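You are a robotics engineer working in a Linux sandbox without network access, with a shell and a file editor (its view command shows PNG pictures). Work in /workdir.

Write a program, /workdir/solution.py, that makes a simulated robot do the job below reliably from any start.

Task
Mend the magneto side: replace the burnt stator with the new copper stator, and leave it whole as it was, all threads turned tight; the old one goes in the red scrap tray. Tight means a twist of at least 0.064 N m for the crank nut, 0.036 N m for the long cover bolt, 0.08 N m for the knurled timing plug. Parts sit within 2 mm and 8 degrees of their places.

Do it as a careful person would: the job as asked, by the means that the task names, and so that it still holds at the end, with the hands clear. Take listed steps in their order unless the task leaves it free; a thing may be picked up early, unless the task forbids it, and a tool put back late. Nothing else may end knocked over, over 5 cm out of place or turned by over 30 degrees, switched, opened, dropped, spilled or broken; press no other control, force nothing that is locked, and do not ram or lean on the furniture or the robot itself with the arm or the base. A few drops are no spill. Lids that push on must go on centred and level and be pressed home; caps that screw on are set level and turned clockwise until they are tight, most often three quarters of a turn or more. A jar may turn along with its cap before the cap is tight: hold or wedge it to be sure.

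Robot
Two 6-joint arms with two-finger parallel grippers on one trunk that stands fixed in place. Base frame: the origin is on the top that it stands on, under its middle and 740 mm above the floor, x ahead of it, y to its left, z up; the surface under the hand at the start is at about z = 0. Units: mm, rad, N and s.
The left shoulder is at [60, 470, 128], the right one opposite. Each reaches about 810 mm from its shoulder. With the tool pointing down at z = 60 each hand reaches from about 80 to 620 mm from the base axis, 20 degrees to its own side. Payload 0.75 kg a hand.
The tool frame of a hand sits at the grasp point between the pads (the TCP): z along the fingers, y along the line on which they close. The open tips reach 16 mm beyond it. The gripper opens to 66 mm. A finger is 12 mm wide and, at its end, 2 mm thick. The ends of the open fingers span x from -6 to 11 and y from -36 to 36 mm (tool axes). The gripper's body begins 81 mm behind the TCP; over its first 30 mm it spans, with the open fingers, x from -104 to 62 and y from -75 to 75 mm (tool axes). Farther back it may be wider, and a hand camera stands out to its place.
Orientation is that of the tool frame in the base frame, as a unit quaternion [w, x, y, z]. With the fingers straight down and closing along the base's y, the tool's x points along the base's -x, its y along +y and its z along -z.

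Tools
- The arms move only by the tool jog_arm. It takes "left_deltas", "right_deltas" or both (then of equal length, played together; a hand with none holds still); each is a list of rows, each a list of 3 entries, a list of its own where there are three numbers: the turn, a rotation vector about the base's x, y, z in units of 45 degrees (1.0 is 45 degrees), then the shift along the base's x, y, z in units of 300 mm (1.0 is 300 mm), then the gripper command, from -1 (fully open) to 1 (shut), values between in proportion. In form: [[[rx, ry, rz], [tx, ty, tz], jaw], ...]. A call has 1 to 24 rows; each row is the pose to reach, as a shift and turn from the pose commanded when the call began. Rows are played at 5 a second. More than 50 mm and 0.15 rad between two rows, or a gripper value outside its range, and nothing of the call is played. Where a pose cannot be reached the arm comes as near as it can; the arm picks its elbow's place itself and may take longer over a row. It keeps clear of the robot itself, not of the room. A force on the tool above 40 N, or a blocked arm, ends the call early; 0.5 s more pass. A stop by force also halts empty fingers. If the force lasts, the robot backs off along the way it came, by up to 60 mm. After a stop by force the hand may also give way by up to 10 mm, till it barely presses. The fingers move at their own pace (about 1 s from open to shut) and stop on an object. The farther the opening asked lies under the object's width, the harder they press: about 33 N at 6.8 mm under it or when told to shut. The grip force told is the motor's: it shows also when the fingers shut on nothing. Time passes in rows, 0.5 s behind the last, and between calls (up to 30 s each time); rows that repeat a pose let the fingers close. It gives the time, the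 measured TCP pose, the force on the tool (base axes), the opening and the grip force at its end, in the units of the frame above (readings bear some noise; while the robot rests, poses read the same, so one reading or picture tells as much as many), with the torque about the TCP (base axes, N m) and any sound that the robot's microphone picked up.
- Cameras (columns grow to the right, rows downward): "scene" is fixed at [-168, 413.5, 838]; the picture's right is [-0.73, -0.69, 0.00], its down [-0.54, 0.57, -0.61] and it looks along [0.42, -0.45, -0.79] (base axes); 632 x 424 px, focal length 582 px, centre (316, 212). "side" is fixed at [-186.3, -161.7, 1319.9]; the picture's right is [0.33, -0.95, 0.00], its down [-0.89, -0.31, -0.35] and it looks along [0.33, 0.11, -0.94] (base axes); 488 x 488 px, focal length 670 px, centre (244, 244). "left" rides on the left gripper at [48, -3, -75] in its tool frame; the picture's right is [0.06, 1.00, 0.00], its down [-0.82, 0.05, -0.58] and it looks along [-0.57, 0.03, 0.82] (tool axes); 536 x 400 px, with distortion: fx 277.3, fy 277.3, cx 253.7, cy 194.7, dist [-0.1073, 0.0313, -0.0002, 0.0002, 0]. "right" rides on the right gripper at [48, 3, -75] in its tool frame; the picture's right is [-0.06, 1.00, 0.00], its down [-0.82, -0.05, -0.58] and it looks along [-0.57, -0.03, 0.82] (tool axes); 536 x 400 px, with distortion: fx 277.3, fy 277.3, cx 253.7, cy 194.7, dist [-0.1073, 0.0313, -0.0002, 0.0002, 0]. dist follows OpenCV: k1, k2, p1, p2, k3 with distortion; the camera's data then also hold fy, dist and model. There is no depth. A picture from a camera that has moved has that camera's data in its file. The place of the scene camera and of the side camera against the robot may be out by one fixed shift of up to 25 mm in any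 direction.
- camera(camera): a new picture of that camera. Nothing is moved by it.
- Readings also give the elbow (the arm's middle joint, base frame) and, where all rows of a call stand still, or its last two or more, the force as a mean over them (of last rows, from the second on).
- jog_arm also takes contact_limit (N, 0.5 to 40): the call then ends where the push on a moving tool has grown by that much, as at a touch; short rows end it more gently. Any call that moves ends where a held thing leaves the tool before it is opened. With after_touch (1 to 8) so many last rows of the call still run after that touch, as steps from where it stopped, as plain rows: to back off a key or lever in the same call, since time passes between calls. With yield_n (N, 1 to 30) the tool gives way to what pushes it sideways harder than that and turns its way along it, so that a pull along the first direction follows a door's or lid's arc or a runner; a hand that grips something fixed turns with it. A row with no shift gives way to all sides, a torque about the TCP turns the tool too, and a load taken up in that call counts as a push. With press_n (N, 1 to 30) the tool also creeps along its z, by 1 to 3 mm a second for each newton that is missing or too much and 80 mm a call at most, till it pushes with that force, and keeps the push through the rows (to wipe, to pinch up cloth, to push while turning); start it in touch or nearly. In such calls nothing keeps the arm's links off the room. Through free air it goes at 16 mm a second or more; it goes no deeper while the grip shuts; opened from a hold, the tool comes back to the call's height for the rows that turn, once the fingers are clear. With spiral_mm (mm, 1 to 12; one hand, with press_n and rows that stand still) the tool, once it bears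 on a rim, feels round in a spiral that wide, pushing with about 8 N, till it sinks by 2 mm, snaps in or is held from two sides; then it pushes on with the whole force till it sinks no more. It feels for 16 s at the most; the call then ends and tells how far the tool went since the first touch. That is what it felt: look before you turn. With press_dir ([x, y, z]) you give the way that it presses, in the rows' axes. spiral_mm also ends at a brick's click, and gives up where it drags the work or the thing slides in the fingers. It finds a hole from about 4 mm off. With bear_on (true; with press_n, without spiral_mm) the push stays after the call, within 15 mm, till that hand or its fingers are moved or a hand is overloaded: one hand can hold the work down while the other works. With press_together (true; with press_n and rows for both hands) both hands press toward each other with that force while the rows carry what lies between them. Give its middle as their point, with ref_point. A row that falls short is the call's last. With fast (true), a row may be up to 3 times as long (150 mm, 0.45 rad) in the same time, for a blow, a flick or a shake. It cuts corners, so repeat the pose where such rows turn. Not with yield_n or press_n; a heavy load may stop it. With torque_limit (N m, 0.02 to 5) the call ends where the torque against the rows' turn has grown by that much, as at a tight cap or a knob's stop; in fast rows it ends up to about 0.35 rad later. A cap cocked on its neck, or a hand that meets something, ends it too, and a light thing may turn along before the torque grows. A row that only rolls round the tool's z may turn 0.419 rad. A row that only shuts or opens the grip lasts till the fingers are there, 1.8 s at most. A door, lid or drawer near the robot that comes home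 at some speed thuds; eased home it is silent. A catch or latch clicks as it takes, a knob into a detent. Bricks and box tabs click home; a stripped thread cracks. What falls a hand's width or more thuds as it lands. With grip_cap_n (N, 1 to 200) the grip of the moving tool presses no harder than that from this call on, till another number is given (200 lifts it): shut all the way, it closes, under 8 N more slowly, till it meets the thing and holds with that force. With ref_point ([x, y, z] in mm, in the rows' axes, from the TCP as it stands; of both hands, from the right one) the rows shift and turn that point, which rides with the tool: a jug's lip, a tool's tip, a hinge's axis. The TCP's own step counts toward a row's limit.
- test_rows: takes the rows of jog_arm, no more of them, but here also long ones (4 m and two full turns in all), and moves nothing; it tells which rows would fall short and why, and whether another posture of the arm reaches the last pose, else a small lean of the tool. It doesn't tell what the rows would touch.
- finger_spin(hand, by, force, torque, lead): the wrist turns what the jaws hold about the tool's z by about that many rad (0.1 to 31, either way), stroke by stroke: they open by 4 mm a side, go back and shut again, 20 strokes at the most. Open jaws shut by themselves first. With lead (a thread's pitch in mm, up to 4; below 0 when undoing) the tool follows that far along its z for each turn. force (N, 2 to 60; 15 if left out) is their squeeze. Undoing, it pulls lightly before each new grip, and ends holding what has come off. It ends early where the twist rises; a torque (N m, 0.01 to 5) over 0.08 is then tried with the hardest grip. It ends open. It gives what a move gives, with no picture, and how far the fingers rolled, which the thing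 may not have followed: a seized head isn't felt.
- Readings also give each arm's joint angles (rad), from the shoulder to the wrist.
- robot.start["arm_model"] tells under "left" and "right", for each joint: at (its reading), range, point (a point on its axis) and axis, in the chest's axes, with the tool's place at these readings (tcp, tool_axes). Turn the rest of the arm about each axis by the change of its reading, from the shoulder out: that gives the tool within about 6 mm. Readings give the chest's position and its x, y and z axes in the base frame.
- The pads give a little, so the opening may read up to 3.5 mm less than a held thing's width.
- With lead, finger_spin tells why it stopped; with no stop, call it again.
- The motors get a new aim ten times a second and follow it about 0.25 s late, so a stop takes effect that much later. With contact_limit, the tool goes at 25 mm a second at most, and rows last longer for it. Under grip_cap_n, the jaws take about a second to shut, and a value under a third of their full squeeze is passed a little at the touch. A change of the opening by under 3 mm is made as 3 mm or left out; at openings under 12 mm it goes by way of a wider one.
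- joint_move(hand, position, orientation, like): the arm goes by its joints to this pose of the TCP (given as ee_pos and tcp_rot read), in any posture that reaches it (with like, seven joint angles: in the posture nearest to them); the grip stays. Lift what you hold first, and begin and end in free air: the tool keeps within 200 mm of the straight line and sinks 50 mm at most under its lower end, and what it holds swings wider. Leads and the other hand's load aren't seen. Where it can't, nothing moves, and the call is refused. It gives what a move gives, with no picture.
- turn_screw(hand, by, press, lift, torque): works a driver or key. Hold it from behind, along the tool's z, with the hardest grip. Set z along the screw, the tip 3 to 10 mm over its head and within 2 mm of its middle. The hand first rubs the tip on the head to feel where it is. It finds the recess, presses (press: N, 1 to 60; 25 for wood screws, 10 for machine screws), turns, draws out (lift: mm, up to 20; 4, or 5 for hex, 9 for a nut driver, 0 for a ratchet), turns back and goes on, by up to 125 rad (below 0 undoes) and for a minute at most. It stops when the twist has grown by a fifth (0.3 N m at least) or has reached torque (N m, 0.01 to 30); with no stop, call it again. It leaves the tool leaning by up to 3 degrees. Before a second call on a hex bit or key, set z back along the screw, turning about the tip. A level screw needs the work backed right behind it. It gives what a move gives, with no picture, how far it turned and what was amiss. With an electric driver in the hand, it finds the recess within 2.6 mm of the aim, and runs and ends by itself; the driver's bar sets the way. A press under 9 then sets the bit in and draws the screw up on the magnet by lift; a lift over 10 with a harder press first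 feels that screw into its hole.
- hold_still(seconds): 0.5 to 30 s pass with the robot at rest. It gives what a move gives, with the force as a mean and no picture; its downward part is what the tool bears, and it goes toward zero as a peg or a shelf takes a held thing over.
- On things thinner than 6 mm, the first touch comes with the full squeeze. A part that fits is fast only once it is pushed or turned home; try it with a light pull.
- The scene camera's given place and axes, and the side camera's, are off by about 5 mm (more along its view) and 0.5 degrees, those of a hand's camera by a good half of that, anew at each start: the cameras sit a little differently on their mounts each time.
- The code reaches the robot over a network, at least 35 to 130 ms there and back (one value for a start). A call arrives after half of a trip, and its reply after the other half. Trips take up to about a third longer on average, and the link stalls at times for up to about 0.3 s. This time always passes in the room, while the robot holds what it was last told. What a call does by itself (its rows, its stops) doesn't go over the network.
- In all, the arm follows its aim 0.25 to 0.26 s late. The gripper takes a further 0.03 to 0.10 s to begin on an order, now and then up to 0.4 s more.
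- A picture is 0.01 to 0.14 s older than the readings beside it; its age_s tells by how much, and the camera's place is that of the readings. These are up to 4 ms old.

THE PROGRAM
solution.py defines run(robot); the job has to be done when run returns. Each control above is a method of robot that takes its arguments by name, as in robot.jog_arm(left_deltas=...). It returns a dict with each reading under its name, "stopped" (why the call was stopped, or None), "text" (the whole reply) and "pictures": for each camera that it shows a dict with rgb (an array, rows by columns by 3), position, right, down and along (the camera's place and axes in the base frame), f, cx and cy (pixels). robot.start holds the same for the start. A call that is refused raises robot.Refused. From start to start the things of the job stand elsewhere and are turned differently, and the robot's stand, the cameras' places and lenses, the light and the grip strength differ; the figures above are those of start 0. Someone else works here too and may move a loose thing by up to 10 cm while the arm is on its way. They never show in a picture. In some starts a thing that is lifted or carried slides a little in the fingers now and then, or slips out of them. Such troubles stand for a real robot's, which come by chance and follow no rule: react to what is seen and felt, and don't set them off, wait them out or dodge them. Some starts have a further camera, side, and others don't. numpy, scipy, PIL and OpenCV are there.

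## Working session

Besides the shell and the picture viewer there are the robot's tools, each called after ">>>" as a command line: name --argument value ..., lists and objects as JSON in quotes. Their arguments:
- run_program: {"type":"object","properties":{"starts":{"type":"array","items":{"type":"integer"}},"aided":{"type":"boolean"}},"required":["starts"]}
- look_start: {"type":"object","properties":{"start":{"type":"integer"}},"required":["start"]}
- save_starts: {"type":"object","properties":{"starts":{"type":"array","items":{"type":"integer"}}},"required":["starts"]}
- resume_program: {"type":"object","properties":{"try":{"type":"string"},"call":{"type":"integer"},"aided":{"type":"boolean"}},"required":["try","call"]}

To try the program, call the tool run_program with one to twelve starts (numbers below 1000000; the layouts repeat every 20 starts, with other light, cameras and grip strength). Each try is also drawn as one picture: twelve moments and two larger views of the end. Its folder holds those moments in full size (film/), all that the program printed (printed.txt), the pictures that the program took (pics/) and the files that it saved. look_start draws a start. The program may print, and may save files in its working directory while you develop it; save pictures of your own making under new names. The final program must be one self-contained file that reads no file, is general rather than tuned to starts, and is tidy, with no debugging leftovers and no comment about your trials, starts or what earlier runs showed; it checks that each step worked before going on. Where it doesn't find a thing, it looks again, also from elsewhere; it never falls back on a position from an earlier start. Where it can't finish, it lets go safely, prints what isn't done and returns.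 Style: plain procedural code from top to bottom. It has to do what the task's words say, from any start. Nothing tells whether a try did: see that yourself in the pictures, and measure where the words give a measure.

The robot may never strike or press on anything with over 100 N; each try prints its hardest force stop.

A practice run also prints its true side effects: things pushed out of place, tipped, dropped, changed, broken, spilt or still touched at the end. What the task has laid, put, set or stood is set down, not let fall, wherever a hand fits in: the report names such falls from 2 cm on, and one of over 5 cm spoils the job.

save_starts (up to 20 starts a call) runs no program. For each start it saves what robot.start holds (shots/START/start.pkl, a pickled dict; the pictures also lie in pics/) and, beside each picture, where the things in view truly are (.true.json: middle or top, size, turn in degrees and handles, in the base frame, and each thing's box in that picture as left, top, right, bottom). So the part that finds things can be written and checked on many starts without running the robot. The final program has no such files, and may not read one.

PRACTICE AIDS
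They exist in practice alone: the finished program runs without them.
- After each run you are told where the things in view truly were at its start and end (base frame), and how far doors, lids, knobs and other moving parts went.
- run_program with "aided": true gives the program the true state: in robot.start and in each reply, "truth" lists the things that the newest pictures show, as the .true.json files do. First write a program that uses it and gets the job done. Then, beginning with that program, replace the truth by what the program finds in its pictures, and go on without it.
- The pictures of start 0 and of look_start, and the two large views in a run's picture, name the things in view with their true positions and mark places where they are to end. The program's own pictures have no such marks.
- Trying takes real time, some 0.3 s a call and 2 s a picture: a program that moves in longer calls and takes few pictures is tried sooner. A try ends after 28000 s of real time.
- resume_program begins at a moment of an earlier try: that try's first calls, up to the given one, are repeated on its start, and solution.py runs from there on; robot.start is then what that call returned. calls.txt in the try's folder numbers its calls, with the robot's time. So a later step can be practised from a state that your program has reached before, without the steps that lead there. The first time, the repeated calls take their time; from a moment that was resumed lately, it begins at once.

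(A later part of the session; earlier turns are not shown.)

```bash
cd /workdir; ls; ls dev runs; wc -l dev/*.py; cat dev/lib1.py
```

```text
dev
pics
runs
shots
solution.py
start0
dev:
base0.py
cal0.pkl
cal0.py
fitcase.py
fitcase2.py
fitfinger.py
lib1.py
mont.py
plot.py
reg1.pkl
reg2.pkl
sfm.py
vis0.py

runs:
002_start8
003_start8
004_start10
004_start16
004_start2
005_start16
006_start10
006_start16
006_start2
006_start8
007_start16
007_start2
008_start16
009_start16
010_start16
011_start16
012_start16
013_start16
014_start16
015_start16
016_start16
017_start16
018_start16
019_start16
020_start16
021_start16
022_start16
023_start16
024_start16
025_start16
026_start16
  128 dev/base0.py
   35 dev/cal0.py
   83 dev/fitcase.py
   68 dev/fitcase2.py
   47 dev/fitfinger.py
  227 dev/lib1.py
   11 dev/mont.py
   11 dev/plot.py
  131 dev/sfm.py
   60 dev/vis0.py
  801 total
import numpy as np, cv2, pickle, time, os
from scipy.spatial.transform import Rotation as Rot
np.set_printoptions(precision=2, suppress=True, linewidth=160)
S = {'load': {'left': 0, 'right': 0}}
def rv(v): return cv2.Rodrigues(np.asarray(v, float))[0]
def logR(R): return Rot.from_matrix(R).as_rotvec()
def q2R(q): return Rot.from_quat([q[1], q[2], q[3], q[0]]).as_matrix()
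def R2q(R):
    x, y, z, w = Rot.from_matrix(R).as_quat(); return [w, x, y, z]
DOWN = np.diag([-1., 1., -1.]); UP = np.array([0, 0, 1.])
def Rz(d): return rv([0, 0, np.radians(d)])
JI = [0, 1, 3, 4, 5, 6]
MOUNT = {'left': ((47.44, -3.02, -75.25), (-0.49, -0.4615, 1.4591)), 'right': ((47.81, 2.45, -75.18), (-0.4688, -0.4974, 1.5742))}
SH = {'left': np.array([60, 470.]), 'right': np.array([60, -470.])}
def radial(h, p):
    d = np.array(p[:2]) - SH[h]; return np.degrees(np.arctan2(d[1], d[0]))
def call(name, **k):
    r = getattr(S['robot'], name)(**k)
    if 'left_ee_pos' in r: S['r'] = r
    S['log'].append((name, k, {a: b for a, b in r.items() if a != 'pictures'}))
    return r
def dump(): pickle.dump(S['log'], open('log.pkl', 'wb'))
def qread(h, r=None): return np.array((r or S['r'])[h + '_joint angles'], float)[JI]
def model(start, h):
    m = start['arm_model'][h]
    ax = np.array(m['axis'])[JI]; ax /= np.linalg.norm(ax, axis=1)[:, None]
    u, _, vt = np.linalg.svd(np.array(m['tool_axes']).T)
    c = np.array([0, 0, 128.])
    return dict(at=np.array(m['at'])[JI], pt=np.array(m['point'])[JI] + c, ax=ax, p=np.array(m['tcp']) + c, R=u @ vt, rng=np.array(m['range'])[JI])
def fk(M, q, jac=False):
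    R = np.eye(3); t = np.zeros(3); A = []; P = []
    for i in range(6):
        A.append(R @ M['ax'][i]); P.append(R @ M['pt'][i] + t)
        Ri = rv(M['ax'][i] * (q[i] - M['at'][i]))
        t = t + R @ (M['pt'][i] - Ri @ M['pt'][i]); R = R @ Ri
    p = R @ M['p'] + t; Rt = R @ M['R']
    if not jac: return p, Rt
    A = np.array(A); P = np.array(P)
    return p, Rt, np.vstack([np.cross(A, p - P).T, A.T])
def ik(M, p, R, q):
    q = np.array(q, float)
    for i in range(60):
        p0, R0, J = fk(M, q, True)
        e = np.r_[(p - p0) / 300, logR(R @ R0.T)]
        if np.abs(e).max() < 1e-6: break
        J = J.copy(); J[:3] /= 300
        d = np.linalg.solve(J.T @ J + 1e-6 * np.eye(6), J.T @ e)
        q += d * min(1, 0.3 / np.abs(d).max())
    return q
def torq(M, q):
    p, R, J = fk(M, q, True)
    return (J[:3] + np.cross(J[3:].T, -R[:, 2] * 130).T)[2] / 500
def qerr(h, q):
    x = S['cal'][h]; return x[:6] + torq(S['M'][h], q) * np.array([0, x[12], x[13], x[14], x[14], 0])
def fkt(h, q):
    p, R = fk(S['M'][h], q + qerr(h, q)); return p - S['cal'][h][15:18] * 100, R
def ikt(h, p, R, q):
    qt = ik(S['M'][h], np.array(p, float) + S['cal'][h][15:18] * 100, R, q + S['cal'][h][:6])
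    return qt - qerr(h, qt - S['cal'][h][:6])
def pose(h): return fkt(h, qread(h))
def play(h, q):
    """how far the command must lead each joint to move it down and up, and the sag"""
    tq = torq(S['M'][h], q); t = -tq[1]
    ld = -tq * 0.5 * S['load'][h] / 150 * np.array([0, 1, 1, 1, 1, 0])
    return np.array([2., 18 * t, 8., 0, 1, 0]) / 1000, np.array([2., 11 * t, 7., 0, 1, 0]) / 1000, np.array([0, 15 * t, 8., 0, 0, 0]) / 1000 + ld
def wound(h):
    q = qread(h); return S['qc'][h] - q + play(h, q)[2]
def send(h, qcs, jaw=None, **k):
    M = S['M'][h]
    if jaw is not None: S['jaw'][h] = jaw
    p0, R0 = fk(M, S['qc'][h]); rows = []
    for qc in qcs:
        p, R = fk(M, qc); rows.append([list(logR(R @ R0.T) / (np.pi / 4)), list((p - p0) / 300), S['jaw'][h]])
    r = call('jog_arm', **{h + '_deltas': rows}, **k)
    S['qc'][h] = np.array(qcs[-1])
    if r['stopped']:
        log('STOP', r['stopped']); S['qc'][h] = qread(h) - play(h, qread(h))[2]
    S['log'][-1][2]['qc'] = {a: b.copy() for a, b in S['qc'].items()}
    return r
def qrows(h, qs, jaw=None, hold=1, gain=1., tol=0.001, relax=1, **k):
    """lead the joints through the readings qs"""
    at = qread(h); s = wound(h); rows = []
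    for q in qs:
        e = q - at; mv = np.abs(e) > tol; dn, up, sag = play(h, q)
        s = np.where(mv, np.where(e > 0, up, -dn), s * 0.5); at = np.where(mv, q, at)
        rows.append(at + s - sag)
    return send(h, rows + rows[-1:] * hold + [at + s * 0.5 - sag] * relax, jaw, **k)
def roll(h, q7, jaw=None, step=0.4, **k):
    qc = S['qc'][h].copy(); d = q7 - qc[5]; n = int(max(1, np.ceil(abs(d) / step)))
    if jaw is not None: S['jaw'][h] = jaw
    ax = fk(S['M'][h], qc, True)[2][3:, 5]
    r = call('jog_arm', **{h + '_deltas': [[list(ax * d * (i + 1) / n / (np.pi / 4)), [0, 0, 0], S['jaw'][h]] for i in range(n)]}, **k)
    S['qc'][h][5] = qread(h)[5] if r['stopped'] else q7
    if r['stopped']: log('STOP', r['stopped'])
    S['log'][-1][2]['qc'] = {a: b.copy() for a, b in S['qc'].items()}
    return r
def log(*a):
    with open('log.txt', 'a') as f: print(*a, file=f)
def line(h, p, R, step=35., astep=0.12, **k):
    q = qread(h); p0, R0 = fkt(h, q); p = np.array(p, float); w = logR(R @ R0.T)
    n = int(max(1, np.ceil(np.linalg.norm(p - p0) / step), np.ceil(np.linalg.norm(w) / astep)))
    qs = []
    for i in range(1, n + 1):
        q = ikt(h, p0 + (p - p0) * i / n, rv(w * i / n) @ R0, q); qs.append(q)
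    for i in range(0, n, 20):
        r = qrows(h, qs[i:i + 20], **k)
        if r['stopped']: break
    return r
def settle(h, p, R, n=10, tol=0.7, verbose=False, back=.5, g0=0.5, less=0.003):
    M = S['M'][h]; more = np.zeros(6); last = np.zeros(6); bias = np.zeros(6)
    for i in range(n + 1):
        q = qread(h); p0, R0 = fkt(h, q); e = p - p0; w = logR(R @ R0.T); a = np.degrees(np.linalg.norm(w))
        s = wound(h); d = ikt(h, p, rv(w * (0.8 if a > 0.6 else 0.2)) @ R0, q) - q
        if verbose: log('   ', i, e, round(a, 2), np.round(d * 1000), np.round(s * 1000))
        if i == n or np.linalg.norm(e[:2]) < tol and abs(e[2]) < 1.4 * tol and a < 0.8 and np.abs(s).max() < 0.008 + (1 - back): break
        dn, up, sag = play(h, q); mv = np.abs(d) > 0.001
        more = np.where(mv & (d * last > 0) & (np.abs(d) > 0.6 * np.abs(last)), more + 0.002, 0); last = d * mv
        lead = mv * np.sign(d) * (np.maximum(np.where(d > 0, up, dn) - less * np.array([0, 1, 1, 0, 0, 0]), 0) + more * [.5, 1, 1, 0, 0, 0])
        send(h, [q + g0 * d + lead - sag + bias] * 2 + [q + g0 * d + lead * (1 - back) - sag + bias] * 2)
        bias += np.clip(0.25 * d * [0, 0, 0, 1, 1, 1], -.004, .004)
    S['its'] = i
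    return e
def go(h, p, R, **k):
    line(h, p, R); return settle(h, np.array(p, float), R, **k)
def jmove(h, p, R):
    q = ikt(h, np.array(p, float), R, qread(h)); pp, RR = fk(S['M'][h], q)
    r = call('joint_move', hand=h, position=list(map(float, pp)), orientation=R2q(RR), like=[q[0], q[1], 0, q[2], q[3], q[4], q[5]])
    S['qc'][h] = q; S['log'][-1][2]['qc'] = {a: b.copy() for a, b in S['qc'].items()}
    return r
def still(h, jaw, n=1, **k):
    S['jaw'][h] = jaw
    return call('jog_arm', **{h + '_deltas': [[[0, 0, 0], [0, 0, 0], jaw]] * n}, **k)
def jawof(w): return float(np.clip(1 - w / 33., -1, 1))
def snap(cam, tag):
    r = call('camera', camera=cam)
    pic = r['pictures'][cam]
    d = dict(pic); d['read'] = {a: b for a, b in S['r'].items() if a not in ('pictures', 'text', 'arm_model')}
    d['truth'] = r.get('truth'); d['cam'] = cam
    pickle.dump(d, open(tag + '.pkl', 'wb'))
    cv2.imwrite(tag + '.png', pic['rgb'][:, :, ::-1])
    return d
def tr(name, r=None): return [t for t in (r or S['r'])['truth'] if name in t['name']]
def say(h, tag=''):
    r = S['r']; p, R = pose(h)
    log(tag, 't', r['clock'], 'p', p, 'tilt', np.degrees(R[:2, 2]), 'F', r[h + '_force'], 'M', r[h + '_moment'], 'w', r[h + '_grip_width'], r[h + '_grip_force'], 'q7', qread(h)[5])
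def extra(r): log('   |', ' / '.join(l for l in r['text'].split('\n') if not l.startswith(('left_', 'right_', 'chest', 'clock'))))
def setup(robot, key, resume=None):
    S['robot'] = robot; S['r'] = robot.start; S['log'] = []
    S['jaw'] = {h: jawof(robot.start[h + '_grip_width']) if robot.start[h + '_grip_force'] < 3 else 1. for h in SH}
    st = pickle.load(open('/workdir/runs/004_start%d/start.pkl' % key, 'rb'))
    S['M'] = {h: model(st, h) for h in SH}
    c = pickle.load(open('/workdir/dev/cal0.pkl', 'rb'))
    S['cal'] = {h: c[key, h] for h in SH}; S['qc'] = {h: qread(h) - play(h, qread(h))[2] for h in SH}; S['load'] = {h: 0 for h in SH}
    for (k, h), z in {(16, 'left'): -3.82, (16, 'right'): 2.34, (2, 'left'): 3.58, (2, 'right'): -1.98, (10, 'left'): -1.45, (10, 'right'): 4.36}.items():
        if k == key: S['cal'][h][17] += (S['cal'][h][8] * 100 - z) / 100
    if resume:
        L = pickle.load(open('/workdir/runs/%s/log.pkl' % resume[0], 'rb'))[:resume[1]]; S['log'] = L
        S['qc'] = [l[2]['qc'] for l in L if 'qc' in l[2]][-1]; S['qc'] = {a: b.copy() for a, b in S['qc'].items()}
        for h in SH:
            j = [l[1][h + '_deltas'][-1][2] for l in L if h + '_deltas' in l[1]]; S['jaw'][h] = j[-1] if j else -1.
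        S['r'] = [l[2] for l in L if 'left_ee_pos' in l[2]][-1]
BOLT = [80 * np.array([np.cos(a), np.sin(a), 0]) for a in np.radians([92, 212, 332])]
def show(name, d): log('   T', [(t['name'][-6:], t['centre'], t['yaw'], t['tilt']) for t in tr(name, d) if 'centre' in t])
def upright(h, p, q7):
    """tool-down orientation at p that has the last joint at q7"""
    R = Rz(radial(h, p)) @ DOWN; q = ikt(h, p, R, qread(h) * [1, 1, 1, 1, 1, 0])
    ax = fk(S['M'][h], q, True)[2][3:, 5]
    return Rz(np.degrees(q7 - q[5]) * np.sign(ax[2])) @ R
def unscrew(h, b, z, n, w, lead=0.85, cap=25, name='bolt'):
    sg = 1 if h == 'left' else -1
    R = upright(h, b + z * UP, -2.7 * sg)
    roll(h, -2.7 * sg, jaw=jawof(w)); line(h, b + (z + 45) * UP, R); line(h, b + (z + 15) * UP, R)
    for i in range(n):
        go(h, b + (z + i * lead) * UP, R, tol=1.)
        still(h, 1., 1, grip_cap_n=cap); r = roll(h, 2.7 * sg); say(h, 'rolled')
        if i < n - 1: still(h, jawof(w)); roll(h, -2.7 * sg)
def rise(h, dz, **k):
    p, R = pose(h); return line(h, p + dz * UP, R, **k)
def put(h, P, R, name, z0=20, step=4):
    go(h, P + z0 * UP, R, tol=1.)
    for z in np.arange(z0 - step, -13, -step):
        line(h, P + z * UP, R); say(h, 'down %d' % z)
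        if pose(h)[0][2] > P[2] + z + 4: break
    S['load'][h] = 0; line(h, *pose(h))
def facing(h, p, yaw, period=360):
    """tool-down orientation of this yaw, the one nearest the middle of the wrist's range; rolls there"""
    y = radial(h, p); R = Rz(y + (yaw - y + period / 2) % period - period / 2) @ DOWN
    return R
def turnto(h, R, **k):
    p, R0 = pose(h); ax = fk(S['M'][h], qread(h), True)[2][3:, 5]
    q7 = qread(h)[5] + logR(R @ R0.T) @ ax
    return roll(h, (q7 + np.pi) % (2 * np.pi) - np.pi, **k)
def heard(r):
    return [l for l in r['text'].split('\n') if 'heard' in l]
def push(h, P, R, zs, name):
    for z in zs:
        r = line(h, P + z * UP, R); say(h, 'push %d %s' % (z, heard(r)))
        log('     ', [(t['centre'], t['yaw'], t['tilt']) for t in tr(name)])
def force(h, F, q=None, n=3, jaw=None, **k):
    """lean on the joints so that the tool pushes with F"""
    q = qread(h) if q is None else q; J = fk(S['M'][h], q, True)[2]
    s = J[:3].T @ F / 1000 / 150; dn, up, sag = play(h, q)
    qc = q + s - sag; q0 = S['qc'][h]
    return send(h, [q0 + (qc - q0) * (i + 1) / n for i in range(n)] + [qc] * 2, jaw, **k)
BIAS = {'left': np.zeros(6), 'right': np.zeros(6)}
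WRIST = np.array([0, 0, 0, 1., 1, 1])
def settle(h, p, R, n=12, tol=0.7, ztol=None, verbose=False, atol=0.75):
    ztol = ztol or 1.4 * tol; more = np.zeros(6); last = np.zeros(6)
    for i in range(n + 1):
        q = qread(h); p0, R0 = fkt(h, q); e = p - p0; w = logR(R @ R0.T); a = np.degrees(np.linalg.norm(w))
        s = wound(h); d = ikt(h, p, R, q) - q
        if verbose: log('   ', i, e, round(a, 2), np.round(d * 1000), np.round(s * 1000), np.round(BIAS[h][3:] * 1000))
        if i == n or np.linalg.norm(e[:2]) < tol and abs(e[2]) < ztol and a < atol: break
        J = fk(S['M'][h], q, True)[2]; A = np.vstack([J[:2], 70 * J[3:]]); b = np.r_[e[:2], 70 * w]
        mv = np.array([abs(d[0]) > 0.0015, 0, 0, 0, 0, 0], bool)
        trim = np.linalg.lstsq(A[:, 3:], b - A @ (d * mv), rcond=None)[0]
        rest = np.r_[e, w] - J @ (d * mv) - J[:, 3:] @ trim
        if abs(rest[2]) > 0.9 * ztol or np.degrees(np.linalg.norm(rest[3:])) > 0.65 * atol:
            mv[1:3] = np.abs(d[1:3]) > 0.001; trim = d[3:]
        dn, up, sag = play(h, q)
        more = np.where(mv & (d * last > 0), more + 0.002 * (np.abs(d) > 0.6 * np.abs(last)), 0); last = d * mv
        lead = mv * (0.6 * d + np.sign(d) * (np.maximum(np.where(d > 0, up, dn) - np.array([.0005, .003, .003, 0, 0, 0]), 0) + more * [.5, 1, 1, 0, 0, 0]))
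        base = q + np.r_[0, 0, 0, trim] - sag + BIAS[h]
        send(h, [base + lead] * 2 + [base + 0.6 * d * mv + (lead - 0.6 * d * mv) * 0.4] * 2)
        BIAS[h] += 0.25 * WRIST * np.clip(q + np.r_[0, 0, 0, trim] - qread(h), -.008, .008)
    S['its'] = i; S.setdefault('stat', []).append((i, np.linalg.norm(e[:2]), e[2], a))
    return e
```

```bash
cd /workdir; cat /tmp/p.py; echo ------; cat /tmp/a.py; echo -----; cat dev/vis0.py; echo ----; cat dev/cal0.py; echo; echo -----; cat dev/base0.py
```

```text
def pinch(h, G, R, name, w=36):
    line(h, G + 40 * UP, R, jaw=jawof(w)); go(h, G + 10 * UP, R, tol=1); go(h, G, R, ztol=0.6); say(h, 'at'); snap(h, name[-4:] + '%d' % len(S['log']))
    still(h, 1., 1, grip_cap_n=200); say(h, 'shut'); show(name, S['r'])
def run(robot):
    setup(robot, 16, ('024_start16', 640)); E = np.array([245, 60, 0.]); h = 'right'
    p, R = pose(h); line(h, np.array([235, 20, 150.]), R); P = np.array([200, -200, 200.]); line(h, P, R); jmove(h, P + [0, -50, 50], upright(h, P, 0))
    h = 'left'; N = np.array([70, 229, 0.])
    R = facing(h, N, -56); G = N - 3.2 * R[:, 0]; line(h, G + 150 * UP, R)
    pinch(h, G + 54.6 * UP, R, 'washer'); rise(h, 30); snap(h, 'w1'); show('washer', S['r']); say(h)
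    W = np.array([100, 130, 0.]) - 3.2 * R[:, 0]; line(h, W + 85 * UP, R); put(h, W + 16.6 * UP, R, 'washer', 12)
    still(h, jawof(36)); rise(h, 40); snap(h, 'w2'); show('washer', S['r']); rise(h, 50); line(h, G + 106 * UP, R)
    pinch(h, G + 44.8 * UP, R, 'flyw', 44); S['load'][h] = 3; log(len(S['log']))
    line(h, G + 165 * UP, R); d = snap(h, 'a3'); show('flyw', d); say(h)
    yaw = tr('flyw', d)[0]['yaw']; R = Rz(-90 - yaw) @ R; G = E - 3.2 * R[:, 0]
    line(h, G + 165 * UP, R); go(h, G + 152 * UP, R, verbose=True, ztol=2); d = snap(h, 'b0'); show('flyw', d); say(h)
    for z in (144, 136, 128, 122, 117, 112, 107, 102, 98, 94):
        push(h, G, R, (z,), 'flyw')
        if S['r']['stopped']: break
    d = snap(h, 'b2'); log(len(S['log']))
    S['load'][h] = 0; q = qread(h)
    for F in (5, 8, 11):
        r = force(h, -F * UP, q); say(h, 'F %d %s' % (F, heard(r))); show('flyw', r)
    force(h, 0 * UP); r = still(h, jawof(44)); log(heard(r)); rise(h, 60); d = snap(h, 'b3'); show('flyw', d); show('washer', d)
    log(len(S['log'])); log(np.array(S['stat']))
    dump()
------
exec(open('/workdir/dev/vis0.py').read())
exec(open('/workdir/dev/lib1.py').read())
st = pickle.load(open('/workdir/runs/004_start16/start.pkl', 'rb'))
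S['M'] = {h: model(st, h) for h in SH}
c = pickle.load(open('/workdir/dev/cal0.pkl', 'rb')); S['cal'] = {h: c[16, h] for h in SH}
for h,z in (('left',-3.82),('right',2.34)): S['cal'][h][17] += (S['cal'][h][8] * 100 - z) / 100
def campose(d):
    h=d['cam']; x=S['cal'][h]; p,R=fkt(h,qread(h,d['read']))
    mt=np.array(MOUNT[h][0])+x[6:9]*100; mt[2]=MOUNT[h][0][2]+{'left':-3.82,'right':2.34}[h]
    return R@rv(x[9:12])@rv(MOUNT[h][1]), p+R@mt
-----
__name__ = 'x'
exec(open('/workdir/dev/sfm.py').read())
def proj(d, R, t, P):
    Q = (np.atleast_2d(P) - t) @ R; x = Q[:, :2] / Q[:, 2:]
    k = d.get('dist', np.zeros(5)); r2 = (x ** 2).sum(1, keepdims=True)
    xy = x[:, :1] * x[:, 1:]
    x = x * (1 + k[0] * r2 + k[1] * r2 * r2) + 2 * xy * [k[2], k[3]] + (r2 + 2 * x * x) * [k[3], k[2]]
    return x * [d['f'], d.get('fy', d['f'])] + [d['cx'], d['cy']]
def samp(im, uv):
    sh = uv.shape[:-1]; m = uv.reshape(-1, 2).astype(np.float32); n = len(m); W = 1000
    m = np.pad(m, ((0, -n % W), (0, 0))).reshape(-1, W, 2)
    o = cv2.remap(im, m, None, cv2.INTER_CUBIC if im.dtype != np.uint8 or im.ndim == 3 else cv2.INTER_NEAREST, borderMode=cv2.BORDER_CONSTANT)
    return o.reshape((-1,) + im.shape[2:])[:n].reshape(sh + im.shape[2:])
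def rect(d, R, t, z, box, s, im=None):
    xs = np.arange(box[0], box[1], 1 / s); ys = np.arange(box[3], box[2], -1 / s)
    X, Y = np.meshgrid(xs, ys); P = np.stack([X, Y, X * 0 + z], -1)
    return samp(d['rgb'][:, :, ::-1].copy() if im is None else im, proj(d, R, t, P.reshape(-1, 3)).reshape(X.shape + (2,)))
def grid(im, box, s, step=10):
    im = im.copy()
    for x in np.arange(np.ceil(box[0] / step) * step, box[1], step):
        u = int(round((x - box[0]) * s))
        for y in np.arange(np.ceil(box[2] / step) * step, box[3], step):
            v = int(round((box[3] - y) * s)); cv2.circle(im, (u, v), 1, (0, 0, 255), -1)
        if round(x / step) % 2 == 0: cv2.putText(im, '%g' % x, (u - 10, 12), 0, 0.4, (0, 255, 255), 1)
    for y in np.arange(np.ceil(box[2] / step) * step, box[3], step):
        if round(y / step) % 2 == 0: cv2.putText(im, '%g' % y, (0, int((box[3] - y) * s) + 4), 0, 0.4, (0, 255, 255), 1)
    return im
def circ(c, r, n=40, a0=0, a1=360):
    a = np.radians(np.linspace(a0, a1, n, endpoint=False)); return np.c_[c[0] + r * np.cos(a), c[1] + r * np.sin(a), c[2] + 0 * a]
CH = np.array([[.35, .5, .15], [1.6, -1.6, 0], [.5, .5, -1.]])
def prep(d, sig=0.7):
    g = np.sqrt(d['rgb'].astype(np.float32) / 255) if 0 else d['rgb'].astype(np.float32) / 255
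    g = cv2.GaussianBlur(g, (0, 0), sig)
    return (g @ CH.T.astype(np.float32))
def find_edges(d, im, mask, R, t, P, N, sign, reach, thr=0.008):
    uv = proj(d, R, t, P); T = np.cross([0, 0, 1.], N) if N.shape[1] == 3 else N[:, 3:]
    tv = proj(d, R, t, P + 0.1 * T) - uv; tv /= np.linalg.norm(tv, axis=1)[:, None]
    n = tv[:, ::-1] * [1, -1]; n *= np.sign(((proj(d, R, t, P + 0.1 * N[:, :3]) - uv) * n).sum(1))[:, None]
    s = np.arange(-reach - 1, reach + 1.01, 0.5)
    pts = uv[:, None, None] + s[None, :, None, None] * n[:, None, None] + np.array([-1.2, 0, 1.2])[None, None, :, None] * tv[:, None, None]
    pr = samp(im, pts).mean(2); g = pr[:, 2:] - pr[:, :-2]; s = s[1:-1]
    m = np.linalg.norm(g, axis=2); sg = np.einsum('nsc,nc->ns', g, sign)
    has = np.abs(sign).sum(1) > 0
    m = np.where(has[:, None], np.maximum(0, -sg), m)
    pk = (m[:, 1:-1] > m[:, :-2]) & (m[:, 1:-1] >= m[:, 2:])
    sc = pk * m[:, 1:-1] / (1 + (s[1:-1] / reach) ** 2)
    k = sc.argmax(1) + 1; i = np.arange(len(P)); a, b, c = m[i, k - 1], m[i, k], m[i, k + 1]
    off = s[k] + 0.25 * (a - c) / np.minimum(a - 2 * b + c, -1e-9)
    H, W = im.shape[:2]; e = uv + off[:, None] * n
    ok = (sc.max(1) > 0) & (b > thr) & (e[:, 0] > 4) & (e[:, 0] < W - 5) & (e[:, 1] > 4) & (e[:, 1] < H - 5) & (samp(mask, e) == 0) & (samp(mask, uv) == 0) & (((P - t) @ R)[:, 2] > 30)
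    Q = (P - t) @ R; ok &= np.hypot(Q[:, 0], Q[:, 1]) < 1.6 * Q[:, 2]
    return e, n, ok, b
def hidden(P, t, cyl):
    h = np.zeros(len(P), bool)
    for (x, y, r, z0, z1) in cyl:
        dz = t[2] - P[:, 2]; a = np.clip((z0 - P[:, 2]) / dz, 0, 1); b = np.clip((z1 - P[:, 2]) / dz, 0, 1)
        D = t[:2] - P[:, :2]; o = P[:, :2] - [x, y]
        s = np.clip(-(o * D).sum(1) / (D * D).sum(1), a, b)
        h |= (P[:, 2] < z1 - 2) & (np.linalg.norm(o + s[:, None] * D, axis=1) < r)
    return h
----
exec(open('/workdir/dev/vis0.py').read())
reg=pickle.load(open('/workdir/dev/reg2.pkl','rb'))
EP={3:(245,60),2:(195,10),10:(245,-40),16:(245,60)}
MOUNT={'left':((47.44,-3.02,-75.25),(-0.49,-0.4615,1.4591)),'right':((47.81,2.45,-75.18),(-0.4688,-0.4974,1.5742))}
def torq(M,q):
    p,R,J=fk(M,q,True); A=J[3:].T
    # levers of the hand's mass and the elbow's
    c=p-R[:,2]*130; Jc=J[:3]+np.cross(A,c-p).T
    return Jc[2]/500
out={}
for key,(files,Rs,ts,n) in reg.items():
    st=pickle.load(open(os.path.dirname(files[0])+'/start.pkl','rb'))
    ds=[pickle.load(open(f,'rb')) for f in files]
    for h in('left','right'):
        M=model(st,h); K=[k for k,d in enumerate(ds) if d['cam']==h and n[k]>100]
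        if len(K)<5: continue
        qs=[qread(h,ds[k]['read']) for k in K]; T=[torq(M,q) for q in qs]
        # readings of the camera and of the tool
        mt=np.array(MOUNT[h][0]); mR=rv(MOUNT[h][1])
        qs2=[]
        for k,q in zip(K,qs):
            Rc,tc=camRT(ds[k]); Rt=Rc@mR.T; qs2.append(ik(M,tc-Rt@mt,Rt,q))
        def res(x,raw=False):
            o=[]
            for k,q,t in zip(K,qs2,T):
                p,R=fk(M,q+x[:6]+t*np.array([0,x[12],x[13],x[14],x[14],0]))
                Rc=R@rv(x[9:12])@mR; tc=p+R@(mt+x[6:9]*100)
                o.append(np.r_[tc-ts[k]-[*EP[key],0]-x[15:18]*100,np.degrees(logR(Rc@Rs[k].T))*4])
            if raw: return np.array(o)
            return np.r_[np.ravel(o)/0.5,x[:6]/0.05,x[6:9]/0.03,x[9:12]/0.005,x[12:15]/0.03,x[15:18]/0.01]
        x,C=gauss(res,np.zeros(18),6,c=2.)
        r=res(x,True)
        print(key,h,len(K),'dq',np.degrees(x[:6]),'mt',x[6:9]*100,'mr',np.degrees(x[9:12]),'flex',np.degrees(x[12:15]),'sh',x[15:18]*100,'\n   res',np.median(np.abs(r),0)*1.48)
        out[key,h]=x
pickle.dump(out,open('/workdir/dev/cal0.pkl','wb'))

-----
import numpy as np, cv2, pickle, time, os
from scipy.spatial.transform import Rotation as Rot
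np.set_printoptions(precision=2, suppress=True, linewidth=160)
S = {}
def q2R(q): return Rot.from_quat([q[1], q[2], q[3], q[0]]).as_matrix()
def rv(v): return Rot.from_rotvec(v).as_matrix()
def logR(R): return Rot.from_matrix(R).as_rotvec()
DOWN = np.diag([-1., 1., -1.])
def Rz(d): return rv([0, 0, np.radians(d)])
def Ry(d): return rv([0, np.radians(d), 0])
def Rx(d): return rv([np.radians(d), 0, 0])
def init(robot):
    S['robot'] = robot; S['r'] = robot.start; S['jaw'] = {'left': -1., 'right': -1.}; S['log'] = []
def pose(h):
    r = S['r']; return np.array(r[h + '_ee_pos'], float), q2R(r[h + '_tcp_rot'])
def call(name, **k):
    r = getattr(S['robot'], name)(**k)
    if 'left_ee_pos' in r: S['r'] = r
    S['log'].append((name, k, {a: b for a, b in r.items() if a != 'pictures'}))
    return r
def jog(h, dp, w=(0, 0, 0), jaw=None, step=40., astep=0.13, hold=0, **k):
    dp = np.array(dp, float); w = np.array(w, float)
    if jaw is not None: S['jaw'][h] = jaw
    n = int(max(1, np.ceil(np.linalg.norm(dp) / step), np.ceil(np.linalg.norm(w) / astep)))
    done = 0
    while done < n:
        m = min(n - done, 24 - hold)
        rows = [[list(w * (i + 1) / n / (np.pi / 4)), list(dp * (i + 1) / n / 300), S['jaw'][h]] for i in range(m)]
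        done += m
        if done == n: rows += [rows[-1]] * hold
        r = call('jog_arm', **{h + '_deltas': rows}, **k)
        if r['stopped']: print('STOP', r['stopped']); break
    return r
def goto(h, p, R, n=1, **k):
    for i in range(n):
        p0, R0 = pose(h)
        r = jog(h, np.array(p) - p0, logR(R @ R0.T), **k)
    return r
def snap(cam, tag):
    r = call('camera', camera=cam)
    pic = r['pictures'][cam]
    d = dict(pic); d['read'] = {a: b for a, b in S['r'].items() if a not in ('pictures', 'text', 'arm_model')}
    d['truth'] = r.get('truth')
    pickle.dump(d, open(tag + '.pkl', 'wb'))
    cv2.imwrite(tag + '.png', pic['rgb'][:, :, ::-1])
    return d
def dump(): pickle.dump(S['log'], open('log.pkl', 'wb'))
JI = [0, 1, 3, 4, 5, 6]
def qread(h, r=None): return np.array((r or S['r'])[h + '_joint angles'], float)[JI]
def model(start, h):
    m = start['arm_model'][h]
    ax = np.array(m['axis'])[JI]; ax /= np.linalg.norm(ax, axis=1)[:, None]
    u, _, vt = np.linalg.svd(np.array(m['tool_axes']).T)
    c = np.array([0, 0, 128.])
    return dict(at=np.array(m['at'])[JI], pt=np.array(m['point'])[JI] + c, ax=ax, p=np.array(m['tcp']) + c, R=u @ vt, rng=np.array(m['range'])[JI])
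def fk(M, q, jac=False):
    R = np.eye(3); t = np.zeros(3); A = []; P = []
    for i in range(6):
        A.append(R @ M['ax'][i]); P.append(R @ M['pt'][i] + t)
        Ri = rv(M['ax'][i] * (q[i] - M['at'][i]))
        t = t + R @ (M['pt'][i] - Ri @ M['pt'][i]); R = R @ Ri
    p = R @ M['p'] + t; Rt = R @ M['R']
    if not jac: return p, Rt
    A = np.array(A); P = np.array(P)
    return p, Rt, np.vstack([np.cross(A, p - P).T, A.T])
def ik(M, p, R, q):
    q = np.array(q, float)
    for i in range(60):
        p0, R0, J = fk(M, q, True)
        e = np.r_[(p - p0) / 300, logR(R @ R0.T)]
        if np.abs(e).max() < 1e-6: break
        J = J.copy(); J[:3] /= 300
        d = np.linalg.solve(J.T @ J + 1e-6 * np.eye(6), J.T @ e)
        q += d * min(1, 0.3 / np.abs(d).max())
    return q
def setup(robot):
    init(robot)
    S['M'] = {h: model(robot.start, h) for h in ('left', 'right')}
    S['qc'] = {h: qread(h) for h in ('left', 'right')}
    pickle.dump({k: v for k, v in robot.start.items()}, open('start.pkl', 'wb'))
def R2q(R):
    x, y, z, w = Rot.from_matrix(R).as_quat(); return [w, x, y, z]
def jmove(h, p, R):
    q = ik(S['M'][h], np.array(p, float), R, qread(h))
    r = call('joint_move', hand=h, position=list(map(float, p)), orientation=R2q(R), like=[q[0], q[1], 0, q[2], q[3], q[4], q[5]])
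    S['qc'][h] = q; S['log'][-1][2]['qc'] = {a: b.copy() for a, b in S['qc'].items()}
    return r
def qrows(h, qs, jaw=None, **k):
    M = S['M'][h]
    if jaw is not None: S['jaw'][h] = jaw
    p0, R0 = fk(M, S['qc'][h]); rows = []
    for q in qs:
        p, R = fk(M, q)
        rows.append([list(logR(R @ R0.T) / (np.pi / 4)), list((p - p0) / 300), S['jaw'][h]])
    r = call('jog_arm', **{h + '_deltas': rows}, **k)
    if r['stopped']: print('STOP', r['stopped'])
    S['qc'][h] = np.array(qs[-1]); S['log'][-1][2]['qc'] = {a: b.copy() for a, b in S['qc'].items()}
    return r
def cmove(h, p, R, step=40., astep=0.13, **k):
    M = S['M'][h]; p0, R0 = fk(M, S['qc'][h]); p = np.array(p, float); w = logR(R @ R0.T)
    n = int(max(1, np.ceil(np.linalg.norm(p - p0) / step), np.ceil(np.linalg.norm(w) / astep)))
    qs = []; q = S['qc'][h]
    for i in range(1, n + 1):
        q = ik(M, p0 + (p - p0) * i / n, rv(w * i / n) @ R0, q); qs.append(q)
    for i in range(0, n, 20):
        r = qrows(h, qs[i:i + 20], **k)
        if r['stopped']: break
    return r
_snap = snap
def snap(cam, tag):
    r = call('camera', camera=cam)
    pic = r['pictures'][cam]
    d = dict(pic); d['read'] = {a: b for a, b in S['r'].items() if a not in ('pictures', 'text', 'arm_model')}
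    d['truth'] = r.get('truth'); d['qc'] = {a: b.copy() for a, b in S['qc'].items()}; d['cam'] = cam
    pickle.dump(d, open(tag + '.pkl', 'wb'))
    cv2.imwrite(tag + '.png', pic['rgb'][:, :, ::-1])
    return d
SH = {'left': np.array([60, 470.]), 'right': np.array([60, -470.])}
def radial(h, p):
    d = np.array(p[:2]) - SH[h]; return np.degrees(np.arctan2(d[1], d[0]))
def tr(name, r=None): return [t for t in (r or S['r'])['truth'] if t['name'] == name]
def gauss(res, x, iters=8, c=None, eps=1e-6):
    x = np.array(x, float)
    for it in range(iters):
        r = res(x); J = np.array([(res(x + eps * e) - r) / eps for e in np.eye(len(x))]).T
        w = np.ones(len(r)) if c is None or it < 2 else 1 / (1 + (r / c) ** 2)
        H = J.T @ (J * w[:, None]); x -= np.linalg.solve(H + 1e-9 * np.eye(len(x)), J.T @ (w * r))
    return x, np.linalg.inv(H + 1e-9 * np.eye(len(x)))
```

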